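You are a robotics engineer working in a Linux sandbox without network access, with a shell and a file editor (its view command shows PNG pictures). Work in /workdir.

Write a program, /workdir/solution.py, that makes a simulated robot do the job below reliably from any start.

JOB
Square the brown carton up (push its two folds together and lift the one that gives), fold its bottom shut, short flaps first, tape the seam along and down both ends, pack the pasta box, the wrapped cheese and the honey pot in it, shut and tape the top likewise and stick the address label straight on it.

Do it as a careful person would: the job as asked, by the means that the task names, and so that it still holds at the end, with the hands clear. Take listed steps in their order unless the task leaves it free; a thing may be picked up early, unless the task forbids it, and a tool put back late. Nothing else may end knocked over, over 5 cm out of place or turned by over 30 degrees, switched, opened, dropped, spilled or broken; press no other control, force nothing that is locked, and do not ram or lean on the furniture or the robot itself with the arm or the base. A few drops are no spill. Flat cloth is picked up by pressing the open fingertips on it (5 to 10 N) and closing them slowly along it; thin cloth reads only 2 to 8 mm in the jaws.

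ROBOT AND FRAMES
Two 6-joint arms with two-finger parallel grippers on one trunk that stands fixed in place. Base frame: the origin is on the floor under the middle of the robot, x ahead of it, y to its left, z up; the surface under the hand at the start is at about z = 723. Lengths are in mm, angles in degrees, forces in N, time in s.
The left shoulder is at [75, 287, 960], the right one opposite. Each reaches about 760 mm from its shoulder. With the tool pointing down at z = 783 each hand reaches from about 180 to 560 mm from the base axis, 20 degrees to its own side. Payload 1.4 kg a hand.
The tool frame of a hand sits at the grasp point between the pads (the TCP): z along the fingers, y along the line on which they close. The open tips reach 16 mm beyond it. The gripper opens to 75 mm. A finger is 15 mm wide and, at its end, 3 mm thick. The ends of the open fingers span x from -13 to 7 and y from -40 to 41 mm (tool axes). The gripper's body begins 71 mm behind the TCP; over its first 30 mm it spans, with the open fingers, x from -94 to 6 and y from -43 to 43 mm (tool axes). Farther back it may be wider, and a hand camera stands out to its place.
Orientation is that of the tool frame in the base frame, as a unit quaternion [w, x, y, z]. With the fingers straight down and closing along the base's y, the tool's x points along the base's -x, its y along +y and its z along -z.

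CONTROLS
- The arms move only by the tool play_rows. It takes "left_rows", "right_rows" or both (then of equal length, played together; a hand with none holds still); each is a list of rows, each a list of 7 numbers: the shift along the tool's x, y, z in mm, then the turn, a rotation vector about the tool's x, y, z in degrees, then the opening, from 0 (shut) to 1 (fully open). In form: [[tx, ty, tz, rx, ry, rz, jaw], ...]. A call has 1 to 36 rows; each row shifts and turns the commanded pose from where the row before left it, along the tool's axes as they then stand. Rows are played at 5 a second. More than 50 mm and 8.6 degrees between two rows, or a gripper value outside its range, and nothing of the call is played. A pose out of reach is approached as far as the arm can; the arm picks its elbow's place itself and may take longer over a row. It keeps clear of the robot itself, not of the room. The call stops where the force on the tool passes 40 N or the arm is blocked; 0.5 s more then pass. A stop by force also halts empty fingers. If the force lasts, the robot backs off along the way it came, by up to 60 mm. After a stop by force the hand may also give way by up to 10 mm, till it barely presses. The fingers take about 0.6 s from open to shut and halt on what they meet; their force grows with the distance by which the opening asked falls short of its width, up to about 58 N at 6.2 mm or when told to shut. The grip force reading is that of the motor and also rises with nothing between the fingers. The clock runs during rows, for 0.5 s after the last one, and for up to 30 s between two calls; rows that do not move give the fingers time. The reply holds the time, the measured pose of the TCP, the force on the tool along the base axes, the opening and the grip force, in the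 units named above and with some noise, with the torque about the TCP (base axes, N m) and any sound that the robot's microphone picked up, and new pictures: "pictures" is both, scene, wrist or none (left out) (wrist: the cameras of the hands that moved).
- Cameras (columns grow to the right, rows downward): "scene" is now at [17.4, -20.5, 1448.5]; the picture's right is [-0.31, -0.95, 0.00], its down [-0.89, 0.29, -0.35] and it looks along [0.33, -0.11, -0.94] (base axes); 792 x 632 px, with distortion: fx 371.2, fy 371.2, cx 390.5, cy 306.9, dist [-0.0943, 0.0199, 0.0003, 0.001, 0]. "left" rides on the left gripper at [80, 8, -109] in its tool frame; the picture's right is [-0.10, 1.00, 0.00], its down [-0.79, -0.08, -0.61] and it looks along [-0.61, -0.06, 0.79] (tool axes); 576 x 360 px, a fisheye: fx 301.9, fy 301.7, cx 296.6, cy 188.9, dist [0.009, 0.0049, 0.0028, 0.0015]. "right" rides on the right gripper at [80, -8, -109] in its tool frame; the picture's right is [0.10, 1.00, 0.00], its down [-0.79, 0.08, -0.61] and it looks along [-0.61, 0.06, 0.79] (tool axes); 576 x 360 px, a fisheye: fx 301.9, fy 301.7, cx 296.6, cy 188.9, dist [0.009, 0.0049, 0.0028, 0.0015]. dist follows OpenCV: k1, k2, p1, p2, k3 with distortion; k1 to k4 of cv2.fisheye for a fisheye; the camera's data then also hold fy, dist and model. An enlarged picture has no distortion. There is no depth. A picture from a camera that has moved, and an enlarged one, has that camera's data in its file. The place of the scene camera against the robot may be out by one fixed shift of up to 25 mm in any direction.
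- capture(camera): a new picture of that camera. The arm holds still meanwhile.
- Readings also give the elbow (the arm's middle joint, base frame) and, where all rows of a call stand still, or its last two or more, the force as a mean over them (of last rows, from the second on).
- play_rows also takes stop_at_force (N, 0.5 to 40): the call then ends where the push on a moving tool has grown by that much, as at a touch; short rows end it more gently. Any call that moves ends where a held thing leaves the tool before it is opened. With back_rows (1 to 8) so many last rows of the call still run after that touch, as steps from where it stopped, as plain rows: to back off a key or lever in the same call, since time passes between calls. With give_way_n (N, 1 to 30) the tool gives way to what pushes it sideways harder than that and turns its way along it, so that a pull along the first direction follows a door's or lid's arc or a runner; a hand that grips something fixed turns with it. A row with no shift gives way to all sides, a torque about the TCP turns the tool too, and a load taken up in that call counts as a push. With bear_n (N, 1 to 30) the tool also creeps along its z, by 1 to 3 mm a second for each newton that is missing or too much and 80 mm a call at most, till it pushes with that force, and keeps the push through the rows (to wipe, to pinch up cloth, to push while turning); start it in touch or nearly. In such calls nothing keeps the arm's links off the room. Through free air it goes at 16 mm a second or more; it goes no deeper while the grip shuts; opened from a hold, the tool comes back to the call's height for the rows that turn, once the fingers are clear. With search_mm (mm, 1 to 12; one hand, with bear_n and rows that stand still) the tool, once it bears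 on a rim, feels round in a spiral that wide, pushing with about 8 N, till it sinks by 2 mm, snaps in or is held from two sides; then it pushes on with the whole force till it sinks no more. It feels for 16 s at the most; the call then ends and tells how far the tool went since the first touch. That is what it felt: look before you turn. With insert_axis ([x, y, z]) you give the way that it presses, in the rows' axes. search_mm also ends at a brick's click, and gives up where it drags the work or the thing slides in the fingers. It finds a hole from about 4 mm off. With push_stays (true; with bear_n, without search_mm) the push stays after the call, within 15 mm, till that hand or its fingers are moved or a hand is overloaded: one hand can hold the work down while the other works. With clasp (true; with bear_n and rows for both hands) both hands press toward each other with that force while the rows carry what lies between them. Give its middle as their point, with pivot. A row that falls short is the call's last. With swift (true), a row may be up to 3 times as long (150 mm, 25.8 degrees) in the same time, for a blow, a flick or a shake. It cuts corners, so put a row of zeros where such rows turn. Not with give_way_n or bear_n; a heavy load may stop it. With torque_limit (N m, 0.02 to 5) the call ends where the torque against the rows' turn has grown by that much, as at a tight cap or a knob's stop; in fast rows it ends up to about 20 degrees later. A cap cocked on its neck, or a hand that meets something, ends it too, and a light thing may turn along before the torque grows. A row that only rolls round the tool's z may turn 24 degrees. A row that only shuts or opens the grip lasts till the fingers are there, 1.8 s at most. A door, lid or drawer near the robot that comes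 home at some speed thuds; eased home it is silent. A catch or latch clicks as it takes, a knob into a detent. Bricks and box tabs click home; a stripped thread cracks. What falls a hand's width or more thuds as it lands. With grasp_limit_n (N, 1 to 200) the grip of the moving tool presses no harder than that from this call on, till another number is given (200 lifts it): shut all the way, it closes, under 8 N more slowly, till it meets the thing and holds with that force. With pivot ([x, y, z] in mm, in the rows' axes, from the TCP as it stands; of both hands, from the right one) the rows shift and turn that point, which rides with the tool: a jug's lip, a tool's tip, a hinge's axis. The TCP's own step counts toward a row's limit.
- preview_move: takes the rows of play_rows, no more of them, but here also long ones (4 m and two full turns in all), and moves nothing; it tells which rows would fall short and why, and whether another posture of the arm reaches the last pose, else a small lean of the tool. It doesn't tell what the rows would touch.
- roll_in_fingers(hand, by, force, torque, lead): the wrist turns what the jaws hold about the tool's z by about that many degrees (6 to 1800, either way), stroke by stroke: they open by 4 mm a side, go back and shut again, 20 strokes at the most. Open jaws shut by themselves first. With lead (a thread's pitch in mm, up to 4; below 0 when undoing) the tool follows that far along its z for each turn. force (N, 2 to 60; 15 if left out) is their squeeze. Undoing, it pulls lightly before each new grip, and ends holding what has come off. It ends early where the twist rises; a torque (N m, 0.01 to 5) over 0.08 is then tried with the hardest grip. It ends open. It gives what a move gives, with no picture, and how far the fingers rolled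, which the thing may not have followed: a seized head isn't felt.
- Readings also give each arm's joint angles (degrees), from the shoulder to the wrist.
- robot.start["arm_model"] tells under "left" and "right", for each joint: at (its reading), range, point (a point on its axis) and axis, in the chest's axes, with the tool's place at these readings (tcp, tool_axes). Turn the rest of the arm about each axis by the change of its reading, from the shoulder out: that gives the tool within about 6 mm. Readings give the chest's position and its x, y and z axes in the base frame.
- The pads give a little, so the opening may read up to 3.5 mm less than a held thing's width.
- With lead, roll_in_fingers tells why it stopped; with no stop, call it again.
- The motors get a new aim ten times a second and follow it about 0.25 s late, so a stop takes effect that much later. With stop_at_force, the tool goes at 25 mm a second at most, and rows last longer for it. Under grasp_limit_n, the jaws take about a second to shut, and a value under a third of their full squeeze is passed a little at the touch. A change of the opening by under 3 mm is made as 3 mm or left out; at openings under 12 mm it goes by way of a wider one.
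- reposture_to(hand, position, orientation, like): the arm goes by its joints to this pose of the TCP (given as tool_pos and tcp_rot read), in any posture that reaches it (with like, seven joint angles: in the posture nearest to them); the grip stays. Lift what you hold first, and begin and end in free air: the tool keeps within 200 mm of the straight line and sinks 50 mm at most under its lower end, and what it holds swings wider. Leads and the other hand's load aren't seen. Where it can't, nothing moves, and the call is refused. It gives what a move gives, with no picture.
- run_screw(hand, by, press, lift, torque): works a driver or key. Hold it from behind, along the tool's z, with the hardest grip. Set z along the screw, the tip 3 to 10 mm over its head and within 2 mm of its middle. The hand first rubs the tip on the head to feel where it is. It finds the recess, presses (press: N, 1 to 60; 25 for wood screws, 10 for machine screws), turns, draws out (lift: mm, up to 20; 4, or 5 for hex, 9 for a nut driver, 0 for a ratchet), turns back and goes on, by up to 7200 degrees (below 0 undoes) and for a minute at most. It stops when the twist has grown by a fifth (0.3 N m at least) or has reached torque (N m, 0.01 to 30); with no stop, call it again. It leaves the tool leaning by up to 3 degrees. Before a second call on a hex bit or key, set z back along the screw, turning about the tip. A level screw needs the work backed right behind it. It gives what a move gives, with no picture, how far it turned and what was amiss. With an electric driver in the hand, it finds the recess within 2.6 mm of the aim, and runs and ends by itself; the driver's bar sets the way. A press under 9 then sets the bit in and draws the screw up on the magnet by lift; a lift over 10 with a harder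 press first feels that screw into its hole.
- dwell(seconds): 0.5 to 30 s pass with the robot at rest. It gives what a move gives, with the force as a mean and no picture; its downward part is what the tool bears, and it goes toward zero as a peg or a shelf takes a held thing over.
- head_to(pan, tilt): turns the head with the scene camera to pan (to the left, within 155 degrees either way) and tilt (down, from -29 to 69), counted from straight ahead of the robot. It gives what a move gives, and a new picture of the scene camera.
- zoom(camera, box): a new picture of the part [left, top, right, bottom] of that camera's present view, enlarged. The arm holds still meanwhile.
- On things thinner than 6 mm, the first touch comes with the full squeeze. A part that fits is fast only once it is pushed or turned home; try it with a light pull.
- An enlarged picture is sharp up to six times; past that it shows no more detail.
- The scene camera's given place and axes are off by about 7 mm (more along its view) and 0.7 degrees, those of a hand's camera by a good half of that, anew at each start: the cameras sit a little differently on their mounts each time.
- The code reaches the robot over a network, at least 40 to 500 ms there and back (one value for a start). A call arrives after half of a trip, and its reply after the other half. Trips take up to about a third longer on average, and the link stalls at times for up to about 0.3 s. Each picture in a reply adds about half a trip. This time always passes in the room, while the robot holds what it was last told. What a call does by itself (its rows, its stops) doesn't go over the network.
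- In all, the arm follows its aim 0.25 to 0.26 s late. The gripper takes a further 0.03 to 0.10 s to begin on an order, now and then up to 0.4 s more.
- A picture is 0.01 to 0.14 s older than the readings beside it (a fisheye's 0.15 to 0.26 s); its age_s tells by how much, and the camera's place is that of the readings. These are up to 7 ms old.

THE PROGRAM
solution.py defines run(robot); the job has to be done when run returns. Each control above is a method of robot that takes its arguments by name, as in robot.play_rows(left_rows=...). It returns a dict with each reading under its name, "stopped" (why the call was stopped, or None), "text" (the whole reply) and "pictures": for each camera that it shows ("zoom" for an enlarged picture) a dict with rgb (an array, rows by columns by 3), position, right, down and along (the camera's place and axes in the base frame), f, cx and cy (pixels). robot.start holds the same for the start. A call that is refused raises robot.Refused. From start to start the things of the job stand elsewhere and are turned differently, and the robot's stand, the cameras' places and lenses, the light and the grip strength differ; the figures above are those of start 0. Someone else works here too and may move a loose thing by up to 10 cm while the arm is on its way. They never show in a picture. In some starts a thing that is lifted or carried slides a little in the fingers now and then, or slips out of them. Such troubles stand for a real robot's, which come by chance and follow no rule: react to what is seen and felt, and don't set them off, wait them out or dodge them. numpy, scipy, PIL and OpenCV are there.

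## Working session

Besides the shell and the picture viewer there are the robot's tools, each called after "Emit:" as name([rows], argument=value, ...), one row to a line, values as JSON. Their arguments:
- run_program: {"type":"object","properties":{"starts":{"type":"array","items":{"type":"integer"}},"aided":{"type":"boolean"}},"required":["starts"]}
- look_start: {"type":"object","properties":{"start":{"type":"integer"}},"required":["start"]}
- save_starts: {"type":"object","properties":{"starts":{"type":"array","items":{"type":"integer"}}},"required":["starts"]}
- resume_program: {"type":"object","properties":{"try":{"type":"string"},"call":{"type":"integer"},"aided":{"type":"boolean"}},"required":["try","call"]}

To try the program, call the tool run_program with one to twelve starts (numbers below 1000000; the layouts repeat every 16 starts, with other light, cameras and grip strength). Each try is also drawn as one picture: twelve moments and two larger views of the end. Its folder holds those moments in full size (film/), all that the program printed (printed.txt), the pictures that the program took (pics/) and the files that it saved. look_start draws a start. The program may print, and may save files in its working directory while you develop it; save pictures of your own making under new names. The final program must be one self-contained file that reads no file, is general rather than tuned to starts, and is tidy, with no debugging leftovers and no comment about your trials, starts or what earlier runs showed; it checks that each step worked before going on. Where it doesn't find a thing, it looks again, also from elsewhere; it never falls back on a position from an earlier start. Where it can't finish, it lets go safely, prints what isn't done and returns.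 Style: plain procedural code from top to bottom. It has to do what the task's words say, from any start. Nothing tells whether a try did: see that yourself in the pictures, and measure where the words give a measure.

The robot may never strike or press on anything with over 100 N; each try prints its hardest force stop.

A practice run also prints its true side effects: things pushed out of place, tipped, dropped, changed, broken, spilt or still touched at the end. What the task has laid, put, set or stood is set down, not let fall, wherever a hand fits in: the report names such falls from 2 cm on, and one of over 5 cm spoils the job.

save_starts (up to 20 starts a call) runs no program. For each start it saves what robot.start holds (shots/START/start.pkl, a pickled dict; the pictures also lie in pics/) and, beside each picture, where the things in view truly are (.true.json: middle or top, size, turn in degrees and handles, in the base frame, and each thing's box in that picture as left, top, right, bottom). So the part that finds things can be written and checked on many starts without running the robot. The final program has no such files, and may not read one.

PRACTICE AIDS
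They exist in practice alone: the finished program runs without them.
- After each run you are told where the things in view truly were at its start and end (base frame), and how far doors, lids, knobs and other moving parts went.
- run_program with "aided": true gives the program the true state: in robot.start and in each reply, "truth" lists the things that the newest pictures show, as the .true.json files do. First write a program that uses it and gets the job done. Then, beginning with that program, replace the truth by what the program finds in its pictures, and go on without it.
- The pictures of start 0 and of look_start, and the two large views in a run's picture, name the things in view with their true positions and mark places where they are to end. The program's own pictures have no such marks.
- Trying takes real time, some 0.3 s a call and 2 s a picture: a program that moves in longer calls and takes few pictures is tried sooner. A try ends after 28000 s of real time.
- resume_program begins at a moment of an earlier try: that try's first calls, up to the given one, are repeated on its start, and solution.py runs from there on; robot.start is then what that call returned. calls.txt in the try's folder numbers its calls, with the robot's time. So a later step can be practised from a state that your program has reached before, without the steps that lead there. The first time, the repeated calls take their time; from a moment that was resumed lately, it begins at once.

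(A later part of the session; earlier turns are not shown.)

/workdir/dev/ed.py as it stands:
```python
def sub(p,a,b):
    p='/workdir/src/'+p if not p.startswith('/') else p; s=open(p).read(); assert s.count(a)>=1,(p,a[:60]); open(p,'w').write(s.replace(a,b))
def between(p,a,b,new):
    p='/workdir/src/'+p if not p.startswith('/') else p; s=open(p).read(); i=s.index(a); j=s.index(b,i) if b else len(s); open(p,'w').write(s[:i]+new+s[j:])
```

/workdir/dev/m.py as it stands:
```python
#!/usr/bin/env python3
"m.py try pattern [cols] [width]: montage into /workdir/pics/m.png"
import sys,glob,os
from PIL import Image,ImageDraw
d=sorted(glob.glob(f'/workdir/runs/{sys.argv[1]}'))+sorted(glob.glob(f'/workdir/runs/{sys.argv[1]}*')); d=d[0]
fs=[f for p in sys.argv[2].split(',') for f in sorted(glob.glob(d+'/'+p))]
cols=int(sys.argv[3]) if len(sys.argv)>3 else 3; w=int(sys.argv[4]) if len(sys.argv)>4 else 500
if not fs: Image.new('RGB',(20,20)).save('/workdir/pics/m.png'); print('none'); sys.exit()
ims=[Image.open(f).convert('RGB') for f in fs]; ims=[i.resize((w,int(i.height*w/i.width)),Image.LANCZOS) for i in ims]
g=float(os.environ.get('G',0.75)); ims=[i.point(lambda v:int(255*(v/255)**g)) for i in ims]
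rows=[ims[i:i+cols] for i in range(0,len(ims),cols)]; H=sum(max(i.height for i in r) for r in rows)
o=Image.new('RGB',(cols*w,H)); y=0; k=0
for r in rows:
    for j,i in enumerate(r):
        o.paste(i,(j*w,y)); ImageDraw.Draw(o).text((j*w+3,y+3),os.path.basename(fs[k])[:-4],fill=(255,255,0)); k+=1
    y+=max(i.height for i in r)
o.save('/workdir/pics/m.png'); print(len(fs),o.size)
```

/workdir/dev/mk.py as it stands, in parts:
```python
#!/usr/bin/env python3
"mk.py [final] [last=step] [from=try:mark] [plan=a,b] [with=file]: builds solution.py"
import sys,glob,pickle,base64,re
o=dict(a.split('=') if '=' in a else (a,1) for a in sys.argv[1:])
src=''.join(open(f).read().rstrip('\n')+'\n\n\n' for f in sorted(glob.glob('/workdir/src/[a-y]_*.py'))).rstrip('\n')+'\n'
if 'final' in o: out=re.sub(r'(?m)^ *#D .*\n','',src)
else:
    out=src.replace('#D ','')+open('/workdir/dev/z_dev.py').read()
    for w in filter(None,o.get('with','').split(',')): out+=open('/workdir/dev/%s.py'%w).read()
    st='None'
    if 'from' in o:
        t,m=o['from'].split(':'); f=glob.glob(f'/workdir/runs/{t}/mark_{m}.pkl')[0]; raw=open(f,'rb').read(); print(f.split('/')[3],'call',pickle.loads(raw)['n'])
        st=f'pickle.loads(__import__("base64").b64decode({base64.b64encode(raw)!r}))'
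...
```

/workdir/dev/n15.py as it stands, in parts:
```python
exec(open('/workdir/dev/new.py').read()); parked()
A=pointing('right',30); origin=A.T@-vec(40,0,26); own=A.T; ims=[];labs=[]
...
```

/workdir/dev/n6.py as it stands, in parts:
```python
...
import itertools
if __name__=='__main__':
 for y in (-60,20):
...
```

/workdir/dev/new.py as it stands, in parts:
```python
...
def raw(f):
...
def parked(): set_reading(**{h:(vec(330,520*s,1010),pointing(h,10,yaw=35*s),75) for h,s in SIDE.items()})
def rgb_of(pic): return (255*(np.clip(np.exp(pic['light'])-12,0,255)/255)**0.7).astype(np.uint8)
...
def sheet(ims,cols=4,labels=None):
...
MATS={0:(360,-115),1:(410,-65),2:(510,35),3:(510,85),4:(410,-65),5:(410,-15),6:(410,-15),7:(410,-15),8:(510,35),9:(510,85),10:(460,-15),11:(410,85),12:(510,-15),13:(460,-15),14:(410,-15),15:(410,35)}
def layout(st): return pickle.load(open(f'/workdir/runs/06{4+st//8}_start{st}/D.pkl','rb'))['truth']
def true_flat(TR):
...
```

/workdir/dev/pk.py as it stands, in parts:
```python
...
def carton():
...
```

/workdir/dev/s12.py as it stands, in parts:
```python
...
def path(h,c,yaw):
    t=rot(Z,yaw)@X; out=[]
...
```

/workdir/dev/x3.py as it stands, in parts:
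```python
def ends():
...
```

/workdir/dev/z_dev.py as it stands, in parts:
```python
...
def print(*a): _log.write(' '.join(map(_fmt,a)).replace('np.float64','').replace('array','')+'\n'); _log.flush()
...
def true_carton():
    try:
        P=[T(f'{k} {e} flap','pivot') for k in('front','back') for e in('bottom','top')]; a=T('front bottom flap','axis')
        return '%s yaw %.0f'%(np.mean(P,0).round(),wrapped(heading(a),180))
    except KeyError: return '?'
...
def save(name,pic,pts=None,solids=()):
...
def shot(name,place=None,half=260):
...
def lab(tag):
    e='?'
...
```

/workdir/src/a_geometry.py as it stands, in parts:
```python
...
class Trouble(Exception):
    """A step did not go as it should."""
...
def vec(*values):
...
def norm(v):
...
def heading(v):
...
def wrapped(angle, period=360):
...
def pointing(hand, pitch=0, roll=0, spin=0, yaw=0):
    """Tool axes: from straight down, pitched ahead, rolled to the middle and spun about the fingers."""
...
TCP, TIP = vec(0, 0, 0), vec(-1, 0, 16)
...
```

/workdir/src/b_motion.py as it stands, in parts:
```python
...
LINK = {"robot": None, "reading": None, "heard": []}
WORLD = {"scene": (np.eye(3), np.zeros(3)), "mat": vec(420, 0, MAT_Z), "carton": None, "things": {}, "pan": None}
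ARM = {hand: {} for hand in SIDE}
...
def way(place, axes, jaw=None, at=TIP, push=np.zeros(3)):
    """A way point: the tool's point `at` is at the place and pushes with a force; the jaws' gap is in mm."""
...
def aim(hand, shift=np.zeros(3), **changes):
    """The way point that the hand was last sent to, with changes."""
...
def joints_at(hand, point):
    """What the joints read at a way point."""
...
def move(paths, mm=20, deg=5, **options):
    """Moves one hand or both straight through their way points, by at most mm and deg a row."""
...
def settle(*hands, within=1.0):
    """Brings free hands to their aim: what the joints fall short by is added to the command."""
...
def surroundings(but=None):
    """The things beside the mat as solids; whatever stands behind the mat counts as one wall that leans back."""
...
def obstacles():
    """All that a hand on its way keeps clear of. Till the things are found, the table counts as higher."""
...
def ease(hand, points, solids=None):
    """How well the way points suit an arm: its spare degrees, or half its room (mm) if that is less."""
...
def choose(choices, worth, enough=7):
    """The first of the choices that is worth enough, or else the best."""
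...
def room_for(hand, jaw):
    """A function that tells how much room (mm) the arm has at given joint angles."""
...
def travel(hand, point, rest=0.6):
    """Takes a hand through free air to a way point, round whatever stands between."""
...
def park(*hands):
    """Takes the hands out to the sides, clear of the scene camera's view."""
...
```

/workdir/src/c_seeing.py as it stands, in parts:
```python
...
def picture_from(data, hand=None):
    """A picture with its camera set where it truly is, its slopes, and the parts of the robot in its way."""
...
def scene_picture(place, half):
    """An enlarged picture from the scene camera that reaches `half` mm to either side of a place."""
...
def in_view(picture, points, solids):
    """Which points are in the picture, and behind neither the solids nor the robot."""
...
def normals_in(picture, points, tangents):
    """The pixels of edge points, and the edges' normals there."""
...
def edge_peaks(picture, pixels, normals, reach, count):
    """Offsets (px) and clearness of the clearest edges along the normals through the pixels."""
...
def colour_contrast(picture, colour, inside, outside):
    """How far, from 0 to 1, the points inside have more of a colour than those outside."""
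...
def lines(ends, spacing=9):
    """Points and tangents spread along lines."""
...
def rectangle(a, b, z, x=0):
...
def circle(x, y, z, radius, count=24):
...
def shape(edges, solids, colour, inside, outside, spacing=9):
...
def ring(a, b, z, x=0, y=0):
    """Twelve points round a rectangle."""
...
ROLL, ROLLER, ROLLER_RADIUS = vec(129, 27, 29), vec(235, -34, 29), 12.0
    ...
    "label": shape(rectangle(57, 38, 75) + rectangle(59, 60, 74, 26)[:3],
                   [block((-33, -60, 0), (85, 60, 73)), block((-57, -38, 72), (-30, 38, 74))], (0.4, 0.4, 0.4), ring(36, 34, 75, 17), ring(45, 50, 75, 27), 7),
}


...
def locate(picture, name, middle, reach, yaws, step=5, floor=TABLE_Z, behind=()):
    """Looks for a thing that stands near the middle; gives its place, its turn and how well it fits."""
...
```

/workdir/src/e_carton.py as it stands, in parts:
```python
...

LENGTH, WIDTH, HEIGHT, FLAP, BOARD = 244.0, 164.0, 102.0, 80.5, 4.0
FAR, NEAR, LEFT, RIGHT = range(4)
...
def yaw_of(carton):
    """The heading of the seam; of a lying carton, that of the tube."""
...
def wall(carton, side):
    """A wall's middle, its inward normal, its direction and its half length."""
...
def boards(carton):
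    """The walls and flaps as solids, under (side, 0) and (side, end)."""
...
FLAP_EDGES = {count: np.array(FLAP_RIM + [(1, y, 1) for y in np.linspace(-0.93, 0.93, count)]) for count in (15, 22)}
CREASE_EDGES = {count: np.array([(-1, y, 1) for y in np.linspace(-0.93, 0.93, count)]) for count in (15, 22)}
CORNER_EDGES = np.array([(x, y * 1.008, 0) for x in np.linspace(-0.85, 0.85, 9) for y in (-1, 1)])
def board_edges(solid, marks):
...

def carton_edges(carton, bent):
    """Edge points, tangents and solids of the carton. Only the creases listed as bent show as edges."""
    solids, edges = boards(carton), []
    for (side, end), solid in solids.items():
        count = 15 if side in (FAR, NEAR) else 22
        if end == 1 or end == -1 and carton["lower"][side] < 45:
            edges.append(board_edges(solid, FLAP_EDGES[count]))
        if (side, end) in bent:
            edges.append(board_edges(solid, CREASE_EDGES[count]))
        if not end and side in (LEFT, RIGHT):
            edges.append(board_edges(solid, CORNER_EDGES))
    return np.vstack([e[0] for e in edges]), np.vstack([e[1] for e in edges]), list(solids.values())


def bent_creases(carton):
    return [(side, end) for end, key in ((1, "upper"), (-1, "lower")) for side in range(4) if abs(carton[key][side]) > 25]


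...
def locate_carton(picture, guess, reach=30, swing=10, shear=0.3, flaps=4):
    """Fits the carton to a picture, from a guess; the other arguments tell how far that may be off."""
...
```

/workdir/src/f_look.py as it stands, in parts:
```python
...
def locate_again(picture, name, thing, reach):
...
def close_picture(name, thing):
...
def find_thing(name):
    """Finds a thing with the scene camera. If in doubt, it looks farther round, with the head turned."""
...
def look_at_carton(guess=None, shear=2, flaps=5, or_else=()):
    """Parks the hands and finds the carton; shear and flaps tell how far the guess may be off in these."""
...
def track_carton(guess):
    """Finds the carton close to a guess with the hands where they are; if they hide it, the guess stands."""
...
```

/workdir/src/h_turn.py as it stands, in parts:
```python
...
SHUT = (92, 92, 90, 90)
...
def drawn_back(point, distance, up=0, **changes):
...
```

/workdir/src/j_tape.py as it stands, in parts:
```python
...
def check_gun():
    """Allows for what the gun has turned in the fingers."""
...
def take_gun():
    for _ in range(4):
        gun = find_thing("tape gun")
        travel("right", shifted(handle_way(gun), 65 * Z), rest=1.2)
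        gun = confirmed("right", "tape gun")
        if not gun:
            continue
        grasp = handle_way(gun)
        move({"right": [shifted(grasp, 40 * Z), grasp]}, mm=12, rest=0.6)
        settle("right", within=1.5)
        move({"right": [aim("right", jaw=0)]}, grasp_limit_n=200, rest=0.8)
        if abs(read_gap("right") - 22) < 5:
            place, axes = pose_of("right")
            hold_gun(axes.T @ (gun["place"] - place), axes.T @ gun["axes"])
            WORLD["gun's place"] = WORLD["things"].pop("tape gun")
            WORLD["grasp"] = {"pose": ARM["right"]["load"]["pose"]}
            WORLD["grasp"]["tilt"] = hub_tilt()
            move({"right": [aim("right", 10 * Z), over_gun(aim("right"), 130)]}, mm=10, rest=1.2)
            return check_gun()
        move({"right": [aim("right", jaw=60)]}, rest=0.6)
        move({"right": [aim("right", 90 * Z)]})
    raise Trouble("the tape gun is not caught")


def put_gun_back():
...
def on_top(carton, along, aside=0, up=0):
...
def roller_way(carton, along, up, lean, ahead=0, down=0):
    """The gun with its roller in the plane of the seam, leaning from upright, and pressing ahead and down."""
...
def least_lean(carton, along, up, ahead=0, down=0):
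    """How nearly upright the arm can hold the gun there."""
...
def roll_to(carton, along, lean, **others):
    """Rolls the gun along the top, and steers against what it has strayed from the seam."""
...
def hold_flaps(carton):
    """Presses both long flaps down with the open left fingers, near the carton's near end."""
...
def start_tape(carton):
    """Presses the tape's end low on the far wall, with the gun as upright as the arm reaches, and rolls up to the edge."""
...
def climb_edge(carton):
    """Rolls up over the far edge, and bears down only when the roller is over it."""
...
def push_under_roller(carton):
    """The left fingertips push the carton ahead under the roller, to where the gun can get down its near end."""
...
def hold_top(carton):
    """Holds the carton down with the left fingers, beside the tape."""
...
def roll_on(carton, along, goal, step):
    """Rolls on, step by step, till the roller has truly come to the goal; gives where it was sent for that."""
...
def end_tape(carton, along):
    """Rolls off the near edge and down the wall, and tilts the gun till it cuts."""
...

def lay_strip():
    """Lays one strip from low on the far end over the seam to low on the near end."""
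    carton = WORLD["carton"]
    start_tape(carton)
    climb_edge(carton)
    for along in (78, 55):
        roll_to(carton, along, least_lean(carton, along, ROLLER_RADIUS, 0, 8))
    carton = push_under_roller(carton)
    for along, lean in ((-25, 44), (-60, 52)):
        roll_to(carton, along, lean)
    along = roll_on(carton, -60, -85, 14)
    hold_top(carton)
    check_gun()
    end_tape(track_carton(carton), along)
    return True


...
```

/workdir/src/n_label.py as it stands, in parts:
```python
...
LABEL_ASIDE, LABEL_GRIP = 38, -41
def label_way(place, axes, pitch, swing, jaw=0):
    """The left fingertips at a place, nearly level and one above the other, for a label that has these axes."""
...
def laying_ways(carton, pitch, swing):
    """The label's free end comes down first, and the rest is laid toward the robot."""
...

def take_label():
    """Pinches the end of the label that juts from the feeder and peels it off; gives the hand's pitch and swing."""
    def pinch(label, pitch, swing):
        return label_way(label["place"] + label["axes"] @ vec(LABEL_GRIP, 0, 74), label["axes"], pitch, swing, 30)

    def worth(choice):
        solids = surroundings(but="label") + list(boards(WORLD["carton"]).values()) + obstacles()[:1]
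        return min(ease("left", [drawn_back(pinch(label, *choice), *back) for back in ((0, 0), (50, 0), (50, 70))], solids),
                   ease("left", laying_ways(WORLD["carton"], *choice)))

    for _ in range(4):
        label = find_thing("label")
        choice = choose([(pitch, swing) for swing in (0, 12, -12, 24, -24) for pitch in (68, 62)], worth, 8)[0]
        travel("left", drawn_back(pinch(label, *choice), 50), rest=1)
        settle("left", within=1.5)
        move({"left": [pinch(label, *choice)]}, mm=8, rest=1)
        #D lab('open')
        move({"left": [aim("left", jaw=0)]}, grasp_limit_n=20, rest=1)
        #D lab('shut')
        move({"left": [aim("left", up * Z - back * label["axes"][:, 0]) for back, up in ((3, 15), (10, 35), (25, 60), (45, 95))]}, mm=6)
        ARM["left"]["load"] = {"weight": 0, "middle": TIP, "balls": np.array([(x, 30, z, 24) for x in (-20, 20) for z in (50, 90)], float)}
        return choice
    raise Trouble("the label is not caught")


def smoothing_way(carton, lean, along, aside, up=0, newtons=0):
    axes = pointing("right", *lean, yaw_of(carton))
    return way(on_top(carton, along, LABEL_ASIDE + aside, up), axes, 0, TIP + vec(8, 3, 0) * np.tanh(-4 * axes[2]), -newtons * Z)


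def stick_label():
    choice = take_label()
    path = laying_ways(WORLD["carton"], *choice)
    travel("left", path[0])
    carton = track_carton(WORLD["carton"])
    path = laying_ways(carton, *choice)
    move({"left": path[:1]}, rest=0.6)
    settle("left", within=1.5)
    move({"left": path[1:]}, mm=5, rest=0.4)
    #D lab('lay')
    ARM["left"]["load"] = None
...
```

View /workdir/pics/m.png

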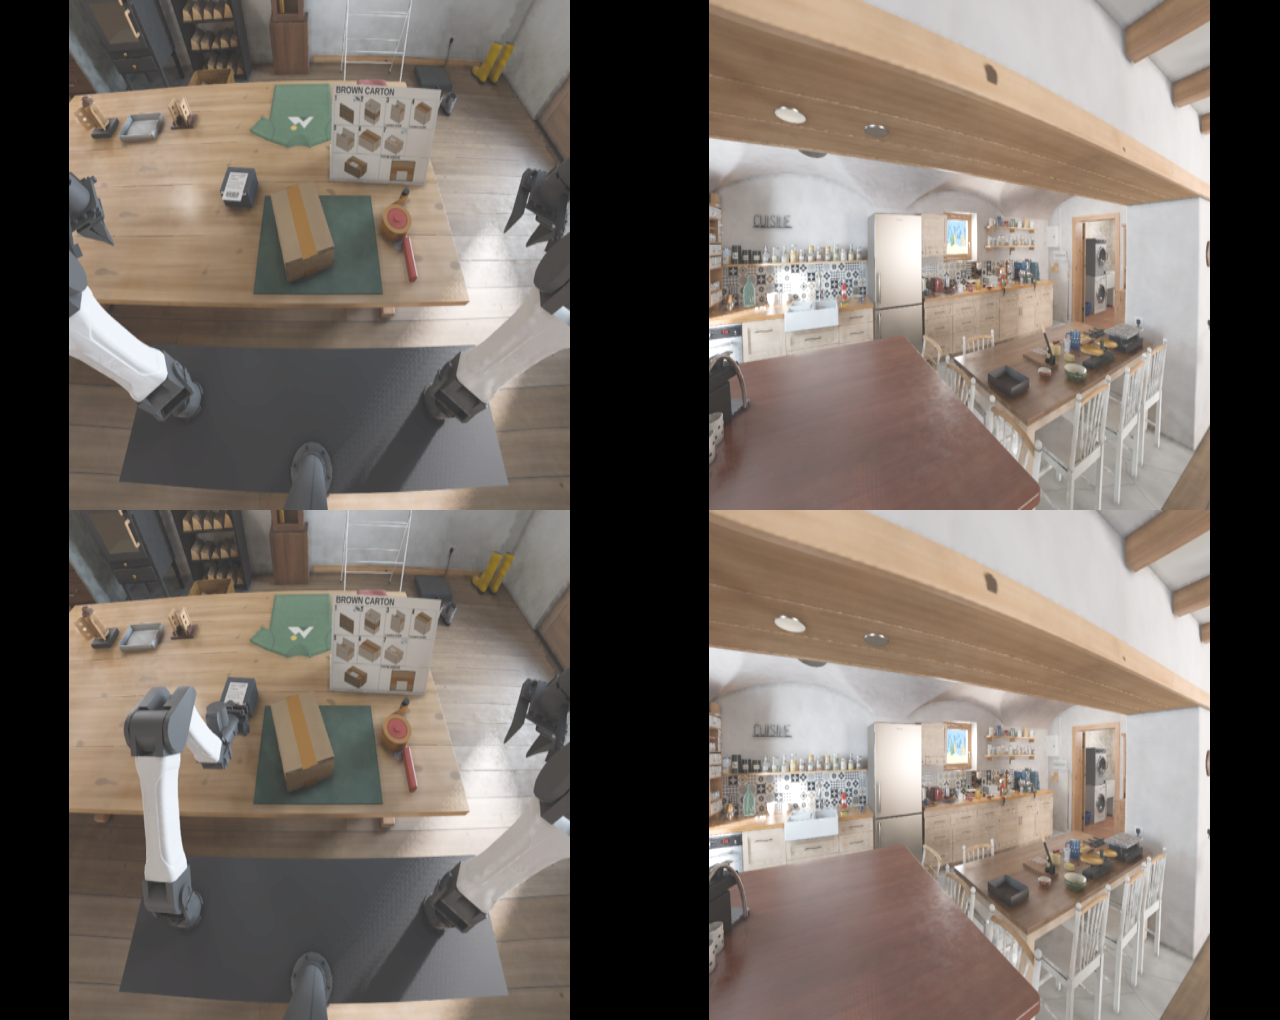

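```bash
cd /workdir && cat > dev/n20.py <<'E'
exec(open('/workdir/dev/new.py').read())
def load(f):
    d=pickle.load(open(f,'rb')); run=os.path.dirname(f)
    # the zoom that belongs to it: same focal length and centre
    for z in sorted(glob.glob(run+'/pics/*zoom.png')):
        c=json.load(open(z[:-4]+'.json'))
        if abs(c['f']-d['picture']['focal'][0])<1e-3 and abs(c['cx']-d['picture']['centre'][0])<1e-3 and abs(c['cy']-d['picture']['centre'][1])<1e-3: last=z
    parked(); p=picture_from(raw(last)); d['picture']={**p,**d['picture']}; return d
def tc(d):
    TR=d['truth']; P=[vec(*TR[f'{k} {e} flap']['pivot']) for k in('front','back') for e in('bottom','top')]
    return np.mean(P,0),wrapped(heading(vec(*TR['front bottom flap']['axis'])),180)
def met(pic,e,size=700):
    pts,tan,sol=e; seen=in_view(pic,pts,sol); px,nm=normals_in(pic,pts[seen],tan[seen]); o,cl=edge_peaks(pic,px,nm,4,3); w=(cl*np.exp(-.5*(o/1.3)**2)).max(1)
    lo,hi=px.min(0)-20,px.max(0)+20; c=(lo+hi)/2; s=size/(hi-lo).max()
    im=cv2.warpAffine(rgb_of(pic),np.array([[s,0,size/2-s*c[0]],[0,s,size/2-s*c[1]]]),(size,size),flags=cv2.INTER_CUBIC)
    for (u,v),x in zip((px-c)*s+size/2,w): cv2.circle(im,(int(u*8),int(v*8)),14,(int(255*(1-x)),int(255*x),0),-1,cv2.LINE_AA,3)
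    return im
if __name__=='__main__':
    ims=[]
    for f in sys.argv[1:]:
        d=load('/workdir/runs/'+f); c=d['found']; print(f,c['middle'],yaw_of(c),c['share'],tc(d))
        ims.append(met(d['picture'],carton_edges(c,bent_creases(c))))
    sheet(ims,2)
E
python3 dev/n20.py 088_start12/d598_carton.pkl 086_start12/d284_carton.pkl
```

```text
088_start12/d598_carton.pkl [517.   45.2 776. ] 17.767542954509075 0.3915663040380668 (array([513.5,  48.5, 775.5]), np.float64(18.0723221489595))
086_start12/d284_carton.pkl [514.6  60.  854.5] 22.469683267326985 0.4211937440085005 (array([511.5,  62.5, 854.5]), np.float64(23.498565675952094))
```

View /workdir/pics/m.png

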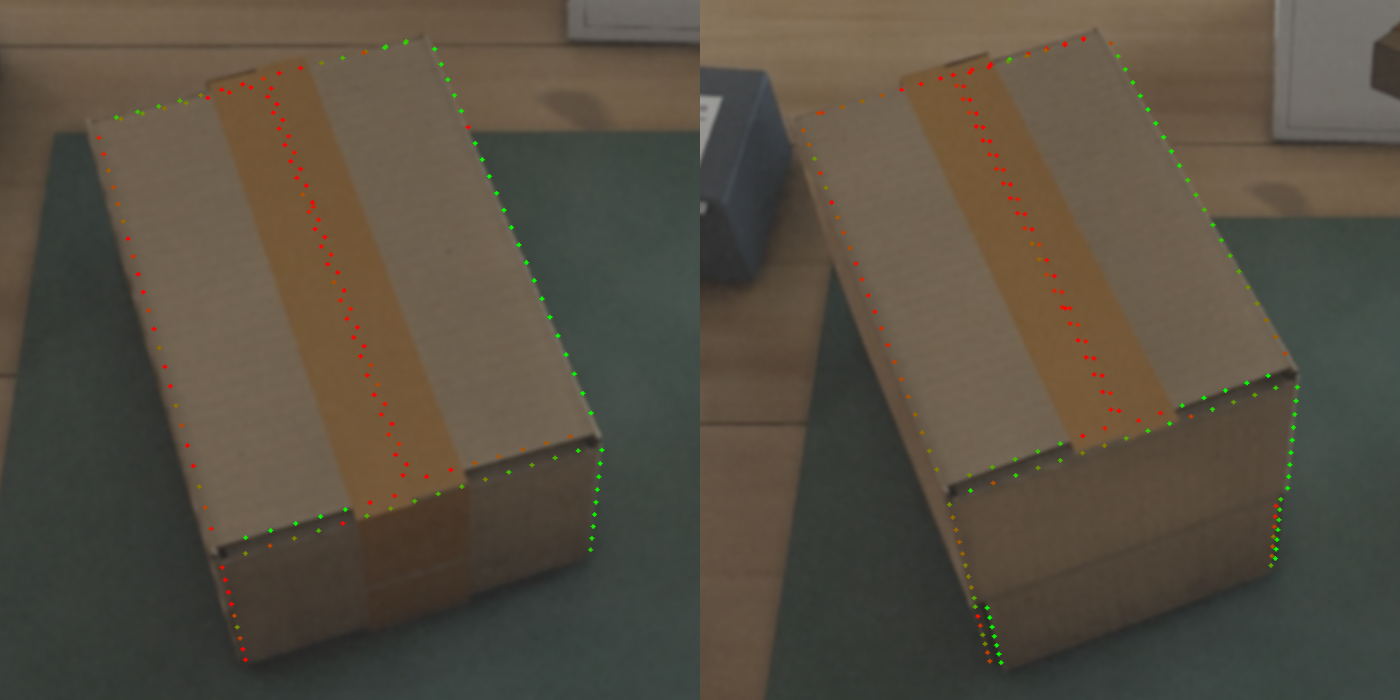

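```bash
cd /workdir && python3 - <<'E'
exec(open('dev/ed.py').read())
between('e_carton.py','def carton_edges','def bent_creases','''def shut_edges(carton, end):
    """The outline of a shut top or bottom, and the edges of the tape on the top as far as it is laid."""
    a, b, z = (LENGTH + BOARD) / 2, (WIDTH + BOARD) / 2, end * HEIGHT / 2
    edges = [((-a, s * b, z), (a, s * b, z)) for s in (-1, 1)] + [((s * a, -b, z - 3 * end), (s * a, b, z - 3 * end)) for s in (-1, 1)]
    if end == 1:
        edges += [((7 - a, s * 28, z + 2), (7 - a, s * 78, z + 2)) for s in (-1, 1)]
        edges += [((WORLD["laid"], s * TAPE / 2, z + 2.5), (a, s * TAPE / 2, z + 2.5)) for s in (-1, 1) if WORLD["laid"] < a]
    axes = np.column_stack([carton["axes"][:, 0], wall(carton, FAR)[2], carton["axes"][:, 2]])
    points, tangents = lines(edges, 10)
    return carton["middle"] + points @ axes.T, tangents @ axes.T


def carton_edges(carton, bent):
    """Edge points, tangents and solids of the carton. Only the creases listed as bent show as edges."""
    solids, shut = boards(carton), [end for end in (-1, 1) if ("shut", end) in bent]
    edges = [shut_edges(carton, end) for end in shut]
    for (side, end), solid in solids.items():
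        count = 15 if side in (FAR, NEAR) else 22
        if end and end not in shut:
            edges += [board_edges(solid, FLAP_EDGES[count])] + [board_edges(solid, CREASE_EDGES[count])] * ((side, end) in bent)
        if not end and side in (LEFT, RIGHT):
            edges.append(board_edges(solid, CORNER_EDGES))
    return np.vstack([e[0] for e in edges]), np.vstack([e[1] for e in edges]), list(solids.values())


''')
sub('e_carton.py','''    return [(side, end) for end, key in ((1, "upper"), (-1, "lower")) for side in range(4) if abs(carton[key][side]) > 25]
''','''    ends = {1: carton["upper"], -1: carton["lower"]}
    return ([(side, end) for end in ends for side in range(4) if abs(ends[end][side]) > 25]
            + [("shut", end) for end in ends if ends[end].min() > 85])
''')
sub('e_carton.py','LENGTH, WIDTH, HEIGHT, FLAP, BOARD = 244.0, 164.0, 102.0, 80.5, 4.0','LENGTH, WIDTH, HEIGHT, FLAP, BOARD, TAPE = 244.0, 164.0, 102.0, 80.5, 4.0, 48.0')
sub('b_motion.py','"things": {}, "pan": None}','"things": {}, "pan": None, "laid": np.inf}')
E
cat > dev/n21.py <<'E'
__name__='x'; exec(open('/workdir/dev/n20.py').read())
ims=[]
for f in sys.argv[1:]:
    d=load('/workdir/runs/'+f); g=d['guess']; WORLD['laid']=-124
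    if d['found']['upper'].min()>80 or '236' in f: g={**g,'upper':vec(*SHUT)}; fl=0
    else: fl=d['flaps']
    t=time.time(); c=locate_carton(d['picture'],g,30,10,d['shear'],fl); print(f,c['middle'],'%.1f sh %.1f %.2f'%(yaw_of(c),c['shear'],c['share']),c['count'],'old',d['found']['middle'],'%.1f %.2f'%(yaw_of(d['found']),d['found']['share']),'true',tc(d)[0],'%.1f'%tc(d)[1],'%.1fs'%(time.time()-t))
    ims.append(met(d['picture'],carton_edges(c,bent_creases(c)),480))
sheet(ims,3)
E
python3 dev/n21.py 088_start12/d598_carton.pkl 086_start12/d284_carton.pkl 084_start5/d236_carton.pkl 088_start12/d496_carton.pkl 086_start12/d303_carton.pkl 086_start12/d319_carton.pkl
```

```text
088_start12/d598_carton.pkl [515.3  47.2 776. ] 18.0 sh -0.5 0.76 204 old [517.   45.2 776. ] 17.8 0.39 true [513.5  48.5 775.5] 18.1 0.5s
086_start12/d284_carton.pkl [513.1  61.2 854.5] 23.2 sh 1.4 0.69 191 old [514.6  60.  854.5] 22.5 0.42 true [511.5  62.5 854.5] 23.5 0.4s
084_start5/d236_carton.pkl [503.4  53.9 854.5] 23.8 sh 3.8 0.76 188 old [502.4  54.5 854.5] 24.0 0.64 true [501.5  60.  854.5] 24.3 0.4s
088_start12/d496_carton.pkl [425.9  20.9 776. ] 16.6 sh -0.4 0.32 171 old [426.1  22.4 776. ] 17.3 0.78 true [425.5  22.  775.5] 17.5 0.4s
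086_start12/d303_carton.pkl [514.3  16.  847.3] 1.4 sh 0.2 0.59 165 old [514.5  15.4 849. ] 1.1 0.61 true [513.   18.8 846.5] -90.0 0.4s
086_start12/d319_carton.pkl [426.9  21.2 776. ] 17.2 sh -0.8 0.79 158 old [425.5  20.9 776. ] 17.1 0.87 true [425.   22.5 775.5] 17.5 0.4s
```

View /workdir/pics/m.png

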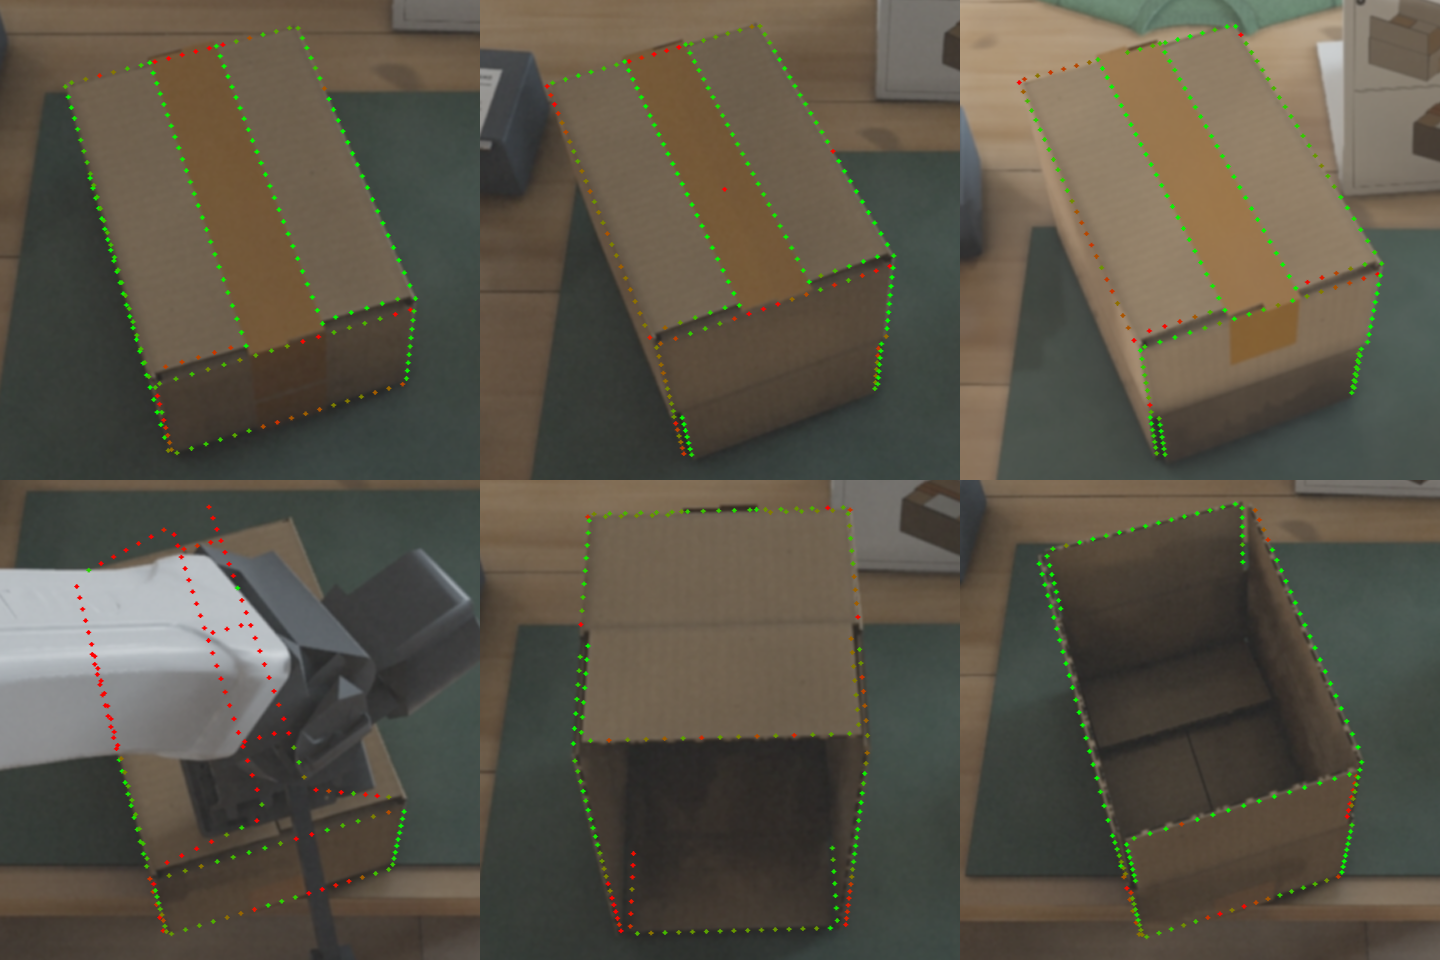

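```bash
cd /workdir && cat > dev/n22.py <<'E'
__name__='x'; exec(open('/workdir/dev/n20.py').read())
np.set_printoptions(precision=2)
for f in sys.argv[1:]:
    d=load('/workdir/runs/'+f); WORLD['laid']=-124; c=locate_carton(d['picture'],{**d['guess'],'upper':vec(*SHUT)},30,10,2,0); p=d['picture']
    def con(a,u): return min(colour_contrast(p,vec(1,0,-1),*(np.array([on_top(c,a,s*y,u) for y in ys]) for ys in ((7,12,17),(35,45,55)))) for s in (-1,1))
    print(f); print(np.array([con(a,0) for a in range(120,-121,-15)])); print(np.array([con(-124,-u) for u in range(5,100,5)]))
E
python3 dev/n22.py 088_start12/d598_carton.pkl 086_start12/d284_carton.pkl 084_start5/d236_carton.pkl
```

```text
088_start12/d598_carton.pkl
[0.34 0.42 0.41 0.41 0.41 0.41 0.42 0.42 0.41 0.41 0.39 0.39 0.4  0.4  0.4  0.4  0.48]
[0.26 0.25 0.22 0.21 0.19 0.16 0.15 0.17 0.18 0.17 0.17 0.11 0.07 0.16 0.17 0.15 0.15 0.13 0.14]
086_start12/d284_carton.pkl
[0.34 0.42 0.43 0.42 0.42 0.42 0.41 0.41 0.42 0.41 0.42 0.43 0.43 0.4  0.4  0.4  0.48]
[-0.02 -0.02 -0.01  0.   -0.01  0.01  0.    0.01  0.01  0.    0.   -0.    0.   -0.   -0.01 -0.01 -0.01 -0.   -0.01]
084_start5/d236_carton.pkl
[0.32 0.38 0.38 0.38 0.38 0.39 0.41 0.42 0.42 0.42 0.44 0.45 0.42 0.39 0.38 0.37 0.39]
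[ 0.48  0.58  0.57  0.57  0.58  0.58  0.58  0.57  0.58  0.58  0.57  0.37  0.1   0.01  0.    0.   -0.   -0.   -0.01]
```

```bash
cd /workdir && python3 - <<'E'
exec(open('dev/ed.py').read())
sub('j_tape.py','''            WORLD["gun's place"] = WORLD["things"].pop("tape gun")
''','''            found = WORLD["things"].pop("tape gun")
            if norm(found["place"] - WORLD.setdefault("gun's place", found)["place"]) > 28:
                WORLD["gun's place"] = found
''')
between('j_tape.py','def lay_strip','\0' if False else None,'''def finish_strip(carton, start):
    """Rolls on from a place on the seam to low on the near end."""
    for along in np.arange(-60, start - 10, 35)[::-1]:
        roll_to(carton, along, np.interp(along, (-60, -25), (52, 44)))
    along, WORLD["laid"] = roll_on(carton, -60, -85, 14), -70
    hold_top(carton)
    check_gun()
    end_tape(track_carton(carton), along)
    WORLD["laid"] = -LENGTH / 2


def lay_strip():
    """Lays one strip from low on the far end over the seam to low on the near end."""
    hold_flaps(look_at_carton(flaps=(2, 2, 8, 8)))
    carton = track_carton({**WORLD["carton"], "upper": vec(*SHUT)})
    start_tape(carton)
    climb_edge(carton)
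    for along in (78, 55):
        roll_to(carton, along, least_lean(carton, along, ROLLER_RADIUS, 0, 8))
    WORLD["laid"] = 45
    finish_strip(push_under_roller(carton), 0)


def patch_strip(start):
    """Lays a second strip from a place on the seam on."""
    carton, WORLD["steer"] = look_at_carton(flaps=0), 0
    travel("right", roller_way(carton, start, 60, 46))
    move({"right": [roller_way(carton, start, ROLLER_RADIUS + 10, 46)]}, mm=10, rest=0.4)
    settle("right", within=2)
    move({"right": [roller_way(carton, start, ROLLER_RADIUS, 46, 0, 13)]}, mm=4, rest=0.6)
    finish_strip(carton, start)


def first_bare_spot(carton):
    """How far along the seam the tape is first missing, on the top or down the near end; nothing if it is whole."""
    picture = scene_picture(on_top(carton, 0, 0, -20), 190)
    spots = [(along, 0) for along in range(110, -111, -10)] + [(-(LENGTH + BOARD) / 2, -depth) for depth in range(10, 51, 5)]

    def contrast(along, up, s):
        inside, outside = (np.array([on_top(carton, along, s * aside, up) for aside in row]) for row in ((7, 12, 17), (35, 45, 55)))
        return colour_contrast(picture, vec(1, 0, -1), inside, outside)

    #D save('tape', picture); print('  tape', *['%.0f' % (100 * min(contrast(*spot, s) for s in (-1, 1))) for spot in spots[:23:2] + [(-124, -depth) for depth in range(10, 100, 8)]])
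    return next((along for along, up in spots if min(contrast(along, up, s) for s in (-1, 1)) < 0.05), None)


def tape_seam():
    bare, WORLD["laid"] = None, np.inf
    for _ in range(4):
        take_gun()
        if bare is None:
            lay_strip()
        else:
            patch_strip(np.clip(bare + 40, -40, 105))
        park("left")
        put_gun_back()
        bare = first_bare_spot(look_at_carton(flaps=0))
        if bare is None:
            return
    raise Trouble("the tape has not taken all along")


def tape_bottom():
    tape_seam()


def tape_top():
    tape_seam()
''')
sub('c_seeing.py','''ring(36, 34, 75, 17), ring(45, 50, 75, 27), 7),
''','''ring(36, 34, 75, 17), ring(45, 50, 75, 27), 7),
    "stuck label": shape(rectangle(57, 38, 0), [], (0, 0, 1.8), ring(52, 34, 0), ring(66, 43, 0), 6),
''')
between('n_label.py','def take_label',None,'''def take_label():
    """Pinches the end of the label that juts from the feeder and peels it off; gives the hand's pitch and swing."""
    def pinch(label, pitch, swing):
        return label_way(label["place"] + label["axes"] @ vec(LABEL_GRIP, 0, 74), label["axes"], pitch, swing, 30)

    def worth(choice):
        solids = surroundings(but="label") + list(boards(WORLD["carton"]).values()) + obstacles()[:1]
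        return min(ease("left", [drawn_back(pinch(label, *choice), *back) for back in ((0, 0), (50, 0), (50, 70))], solids),
                   ease("left", laying_ways(WORLD["carton"], *choice)))

    for _ in range(4):
        label = find_thing("label")
        choice = choose([(pitch, swing) for swing in (0, 12, -12, 24, -24) for pitch in (68, 62)], worth, 8)[0]
        travel("left", drawn_back(pinch(label, *choice), 50), rest=1)
        now = locate_again(close_picture("label", label), "label", label, 15)
        #D print('  label', choice, '%.2f %.2f' % (now['share'], now['colour']), now['count'], now['place'] - label['place'])
        if now["count"] < 20 or now["share"] > 0.4 and norm(now["place"] - label["place"]) < 6:
            settle("left", within=1.5)
            move({"left": [pinch(label, *choice)]}, mm=8, rest=1)
            move({"left": [aim("left", jaw=0)]}, grasp_limit_n=20, rest=1)
            #D lab('shut')
            move({"left": [aim("left", up * Z - back * label["axes"][:, 0]) for back, up in ((3, 15), (10, 35), (25, 60), (45, 95))]}, mm=6)
            balls = np.array([(x, 30, z, 24) for x in (-20, 20) for z in (50, 90)], float)
            ARM["left"]["load"] = {"weight": 0, "middle": TIP, "balls": balls}
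            return choice
    raise Trouble("the label is not caught")


def lay_label(choice):
    travel("left", laying_ways(WORLD["carton"], *choice)[0])
    path = laying_ways(track_carton(WORLD["carton"]), *choice)
    move({"left": path[:1]}, rest=0.6)
    settle("left", within=1.5)
    move({"left": path[1:]}, mm=5, rest=0.4)
    ARM["left"]["load"] = None
    #D lab('lay')


def smooth_label():
    """Presses the label's far end down, draws the left finger out from under its near end, and strokes it flat."""
    carton, room = WORLD["carton"], room_for("right", 0)

    def finger(stance, along, aside=0, up=0, newtons=7):
        axes = pointing("right", *stance, yaw_of(carton))
        return way(on_top(carton, along, LABEL_ASIDE + aside, up), axes, 0, TIP + vec(8, 3, 0) * np.tanh(-4 * axes[2]), -newtons * Z * (up == 0))

    def worth(stance):
        reach = ease("right", [finger(stance, along, aside, up) for along in (-52, 52) for aside in (-25, 25) for up in (0, 40)], surroundings())
        return min(reach, *(room(joints_at("right", finger(stance, along, 0, 30))) / 3 for along in (46, 24)))

    stance, value = choose([(pitch, roll, spin) for spin in (-90, 45) for roll in (50, 40, 30) for pitch in (20, 12, 28)], worth, 6)
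    #D print('  stance', stance, value)
    travel("right", finger(stance, 46, 0, 40))
    settle("right", within=2)
    move({"right": [finger(stance, 46, 0, 3), finger(stance, 46), finger(stance, 26)]}, mm=5, rest=0.4)
    #D lab('press')
    move({"left": [aim("left", jaw=10)]}, rest=0.8)
    move({"left": [aim("left", -45 * carton["axes"][:, 0])]}, mm=5)
    move({"left": [drawn_back(aim("left"), 40, 40)]})
    park("left")
    move({"right": [finger(stance, -54), finger(stance, -54, 0, 20)]}, mm=6)
    for aside, start, end in ((25, 50, -54), (-25, 50, -54), (0, 10, 54)):
        move({"right": [finger(stance, start, aside, 20), finger(stance, start, aside, 3)]}, mm=14)
        move({"right": [finger(stance, start, aside), finger(stance, end, aside), finger(stance, end, aside, 20)]}, mm=7)
    move({"right": [aim("right", 50 * Z)]})


def stick_label():
    for _ in range(3):
        lay_label(take_label())
        smooth_label()
        carton = look_at_carton(flaps=0)
        spot = on_top(carton, 0, LABEL_ASIDE)
        label = locate(scene_picture(spot, 170), "stuck label", spot, 44, yaw_of(carton) + np.arange(-20, 21, 4), 4, spot[2])
        #D print('  stuck', (label['place'] - spot) @ carton['axes'], label['yaw'] - yaw_of(carton), '%.2f %.2f' % (label['share'], label['colour'])); lab('done'); shot('end', spot, 190)
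        if label["colour"] > 0.4:
            if abs(label["yaw"] - yaw_of(carton)) > 5:
                raise Trouble("the label is on, but askew")
            return
    raise Trouble("the label is not on the carton")
''')
E
cat > dev/x4.py <<'E'
def repair():
    WORLD['laid']=-122
    bare=first_bare_spot(look_at_carton(flaps=0)); print('bare',bare)
    if bare is not None:
        take_gun(); patch_strip(np.clip(bare+40,-40,105)); park('left'); put_gun_back(); print('bare',first_bare_spot(look_at_carton(flaps=0)))
E
python3 dev/mk.py from=088_start12:tape_top plan=repair,stick_label with=x4
```

```text
088_start12 call 599
```

Emit:
resume_program(try="088_start12", call=599, aided=true)

```text
start 12: the program ran to its end; ended at 1499 s after 127 calls; force stops 0; side effects: none; picture: runs/093_start12/film.png
truly, at the start (base frame, mm): brown carton middle [450.0, 67.0, 725.0], turned -87.0 degrees; pasta box middle [507.0, 426.0, 750.0], turned 89.0 degrees; brown carton inside top [406.0, 65.0, 806.0], turned -87.0 degrees; wrapped cheese middle [390.0, 324.0, 740.0], turned -136.0 degrees; honey pot middle [480.0, -476.0, 751.0], turned -87.0 degrees; address label middle [664.0, 313.0, 795.0], turned -95.0 degrees; brown carton left bottom flap middle [361.0, 102.0, 731.0], turned to 0.0 degrees (shut 90.0, open 0.0); brown carton left wall middle [448.0, 107.0, 731.0], turned to 2.0 degrees (shut 90.0, open 0.0); brown carton front bottom flap middle [359.0, 62.0, 725.0], turned to 0.0 degrees (shut 90.0, open 0.0); brown carton back bottom flap middle [368.0, -97.0, 734.0], turned to 0.0 degrees (shut 90.0, open 0.0); brown carton left top flap middle [535.0, 112.0, 731.0], turned to 0.0 degrees (shut 90.0, open 0.0); brown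 carton back wall middle [459.0, -92.0, 734.0], turned to 178.0 degrees (shut 90.0, open 0.0); brown carton front top flap middle [541.0, 72.0, 725.0], turned to 0.0 degrees (shut 90.0, open 0.0); brown carton back top flap middle [550.0, -88.0, 734.0], turned to 0.0 degrees (shut 90.0, open 0.0); label feeder middle [689.0, 310.0, 757.0], turned -95.0 degrees; red tape gun middle [489.0, -322.0, 749.0], turned 0.0 degrees
truly, at the end (base frame, mm): brown carton middle [486.0, 123.0, 775.0], turned 17.0 degrees; brown carton inside top [510.0, 45.0, 731.0], turned 17.0 degrees; address label middle [498.0, 79.0, 828.0], turned -73.0 degrees; red tape gun middle [506.0, -324.0, 749.0], turned -1.0 degrees
truly, parts that move: brown carton left bottom flap turns from 90 (shut) to 0 (open) degrees: 0 at the start, 0 to 0 on the way, 0 at the end; brown carton left wall turns from 90 (shut) to 0 (open) degrees: 2 at the start, 2 to 89.1 on the way, 89.1 at the end; brown carton front bottom flap turns from 90 (shut) to 0 (open) degrees: 0 at the start, 0 to 90 on the way, 90 at the end; brown carton back bottom flap turns from 90 (shut) to 0 (open) degrees: 0 at the start, 0 to 90 on the way, 90 at the end; brown carton left top flap turns from 90 (shut) to 0 (open) degrees: 0 at the start, 0 to 98.2 on the way, 98.2 at the end; brown carton back wall turns from 90 (shut) to 0 (open) degrees: 178 at the start, 90.9 to 178 on the way, 90.9 at the end; brown carton front top flap turns from 90 (shut) to 0 (open) degrees: 0 at the start, 0 to 90.3 on the way, 90.2 at the end; brown carton back top flap turns from 90 (shut) to 0 (open) degrees: 0 at the start, 0 to 90.3 on the way, 90.2 at the end
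```

```bash
cd /workdir && cut -c1-150 runs/093_start12/log.txt | grep -v "^  roll" ; python3 dev/m.py 093 "s*tape.jpg,s*end.jpg" 3 500
```

```text
  carton #600 [513.  44. 776.] yaw 17 sh -0 [92. 92. 90. 90.] 0.79 0.79 | [514.  48. 776.] yaw 18 wall 89 B 90 90 90 90 T 98 90 90 90
  tape 47 47 47 47 48 48 47 44 43 42 45 46 -1 -0 -0 -1 1 -1 -2 1 15 13 12 14
bare -124.0
  saw tape gu 1 [ 423. -345.] 1 err [ 1. -2.] -0 0.86 0.97 118
  saw tape gu 0 [ 423. -343.] 0 err [1. 0.] -1 0.69 0.71 79
     shift [0.6 2.3 0. ]
  inhand 1.3 0.21 21.8 ('true', ([ 33.8,   3.8, -23.9]), ([-80.8,  17.1,  46.4]))
  inhand 1.3 0.19 21.8 ('true', ([ 34.9,   3.2, -22.9]), ([-81.2,  16.3,  47.6]))
  carton #616 [513.  44. 776.] yaw 16 sh -1 [92. 92. 90. 90.] 0.79 0.79 | [511.  45. 776.] yaw 17 wall 89 B 90 90 90 90 T 98 90 90 90
  hold top [-5.  4. -6.] [-6.  4. 25.]
  inhand 0.5 0.52 21.8 ('true', ([ 35. ,   2.5, -24.4]), ([-81.8,  18.6,  46.4]))
  track 0.72 139 [-0.  -0.1  0. ] -0.1 | [512.  44. 776.] 16 [511.  45. 776.] yaw 17
  corner #645 -113 read [-114.    3.    9.] true [-113.    2.    9.] rip 34 2 | [511.  45. 776.] yaw 17 89 B 90 90 90 90 T 98 90 90 90
  corner #647 -118 read [-121.    2.    9.] true [-120.    1.    9.] rip 34 2 | [511.  45. 776.] yaw 17 89 B 90 90 90 90 T 98 90 90 90
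  corner #649 -123 read [-143.   -1.  -13.] true [-145.   -0.  -15.] rip 34 2 | [511.  45. 776.] yaw 17 89 B 90 90 90 90 T 98 90 90 90
  wall #652 -20 read [-126.   -2.   -8.] true [-138.    2.  -17.] rip 35 2 | [511.  45. 776.] yaw 17 89 B 90 90 90 90 T 98 90 90 90
  wall #654 -32 read [-126.    1.  -18.] true [-135.    6.  -26.] rip 36 2 | [511.  45. 776.] yaw 17 89 B 90 90 90 90 T 98 90 90 90
  wall #656 -44 read [-126.    2.  -29.] true [-137.    6.  -37.] rip 36 2 | [511.  45. 776.] yaw 17 89 B 90 90 90 90 T 98 90 90 90
  wall #658 -54 read [-125.    1.  -39.] true [-137.    8.  -48.] rip 37 2 | [511.  45. 776.] yaw 17 89 B 90 90 90 90 T 98 90 90 90
  cut #660 44 read [-117.    3.  -38.] true [-137.    8.  -51.] rip 37 2 | [511.  45. 776.] yaw 17 89 B 90 90 90 90 T 98 90 90 90
  TEXT 661 heard: snap
  cut #662 38 read [-117.    5.  -38.] true [-138.    8.  -49.] rip 37 3 | [511.  45. 776.] yaw 17 89 B 90 90 90 90 T 98 90 90 90
  gun down [ 4.  1. -1.] [-6. -1.  7.]
  carton #675 [513.  44. 776.] yaw 17 sh -1 [92. 92. 90. 90.] 0.78 0.78 | [511.  45. 776.] yaw 17 wall 89 B 90 90 90 90 T 98 90 90 90
  tape 47 47 46 47 47 48 46 43 43 43 44 46 33 28 25 23 25 20 15 3 14 12 10 15
bare None
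MARK repair 677 t 1385
  saw label 1 [667. 311.] -6 err [ 3. -2.] -1 0.62 0.83 105
  label (68, 0) 0.61 0.83 103 [0.1 0.1 0. ]
  shut #686 (('true', ([225., 212.,  26.]), 68, 0), [795.0, 809.0]) gap 0.5 [ 3. -0.  9.] [ 2.  2. -0.] [ 1. -0.  0.]
  track 0.59 92 [0.6 0.3 0. ] -0.1 | [513.  44. 776.] 16 [511.  45. 776.] yaw 17
  lay #697 (('true', ([-1., 36., 62.]), -90, 10), [827.0, 849.0]) gap 0.5 [ 2. -2.  6.] [ 1.  2. -0.] [-1.  0. -0.]
  stance (20, 50, -90) 11.3
  press #704 (('true', ([-1., 36., 62.]), -90, 9), [828.0, 848.0]) gap 0.5 [ 2. -2.  5.] [ 1.  1. -2.] [5. 2. 7.]
  carton #720 [512.  44. 776.] yaw 17 sh -1 [92. 92. 90. 90.] 0.73 0.73 | [511.  45. 776.] yaw 17 wall 89 B 90 90 90 90 T 98 90 90 90
  stuck [-2.6 -2.3  0. ] 0.3 0.78 1.00
  done #722 (('true', ([-3., 36., 52.]), -90, 0), [828.0, 828.0]) gap 9.1 [-3. -1. -2.] [ 7. -1. -1.] [ 6. -5.  3.]
MARK stick_label 725 t 1496
END
3 (1500, 398)
```

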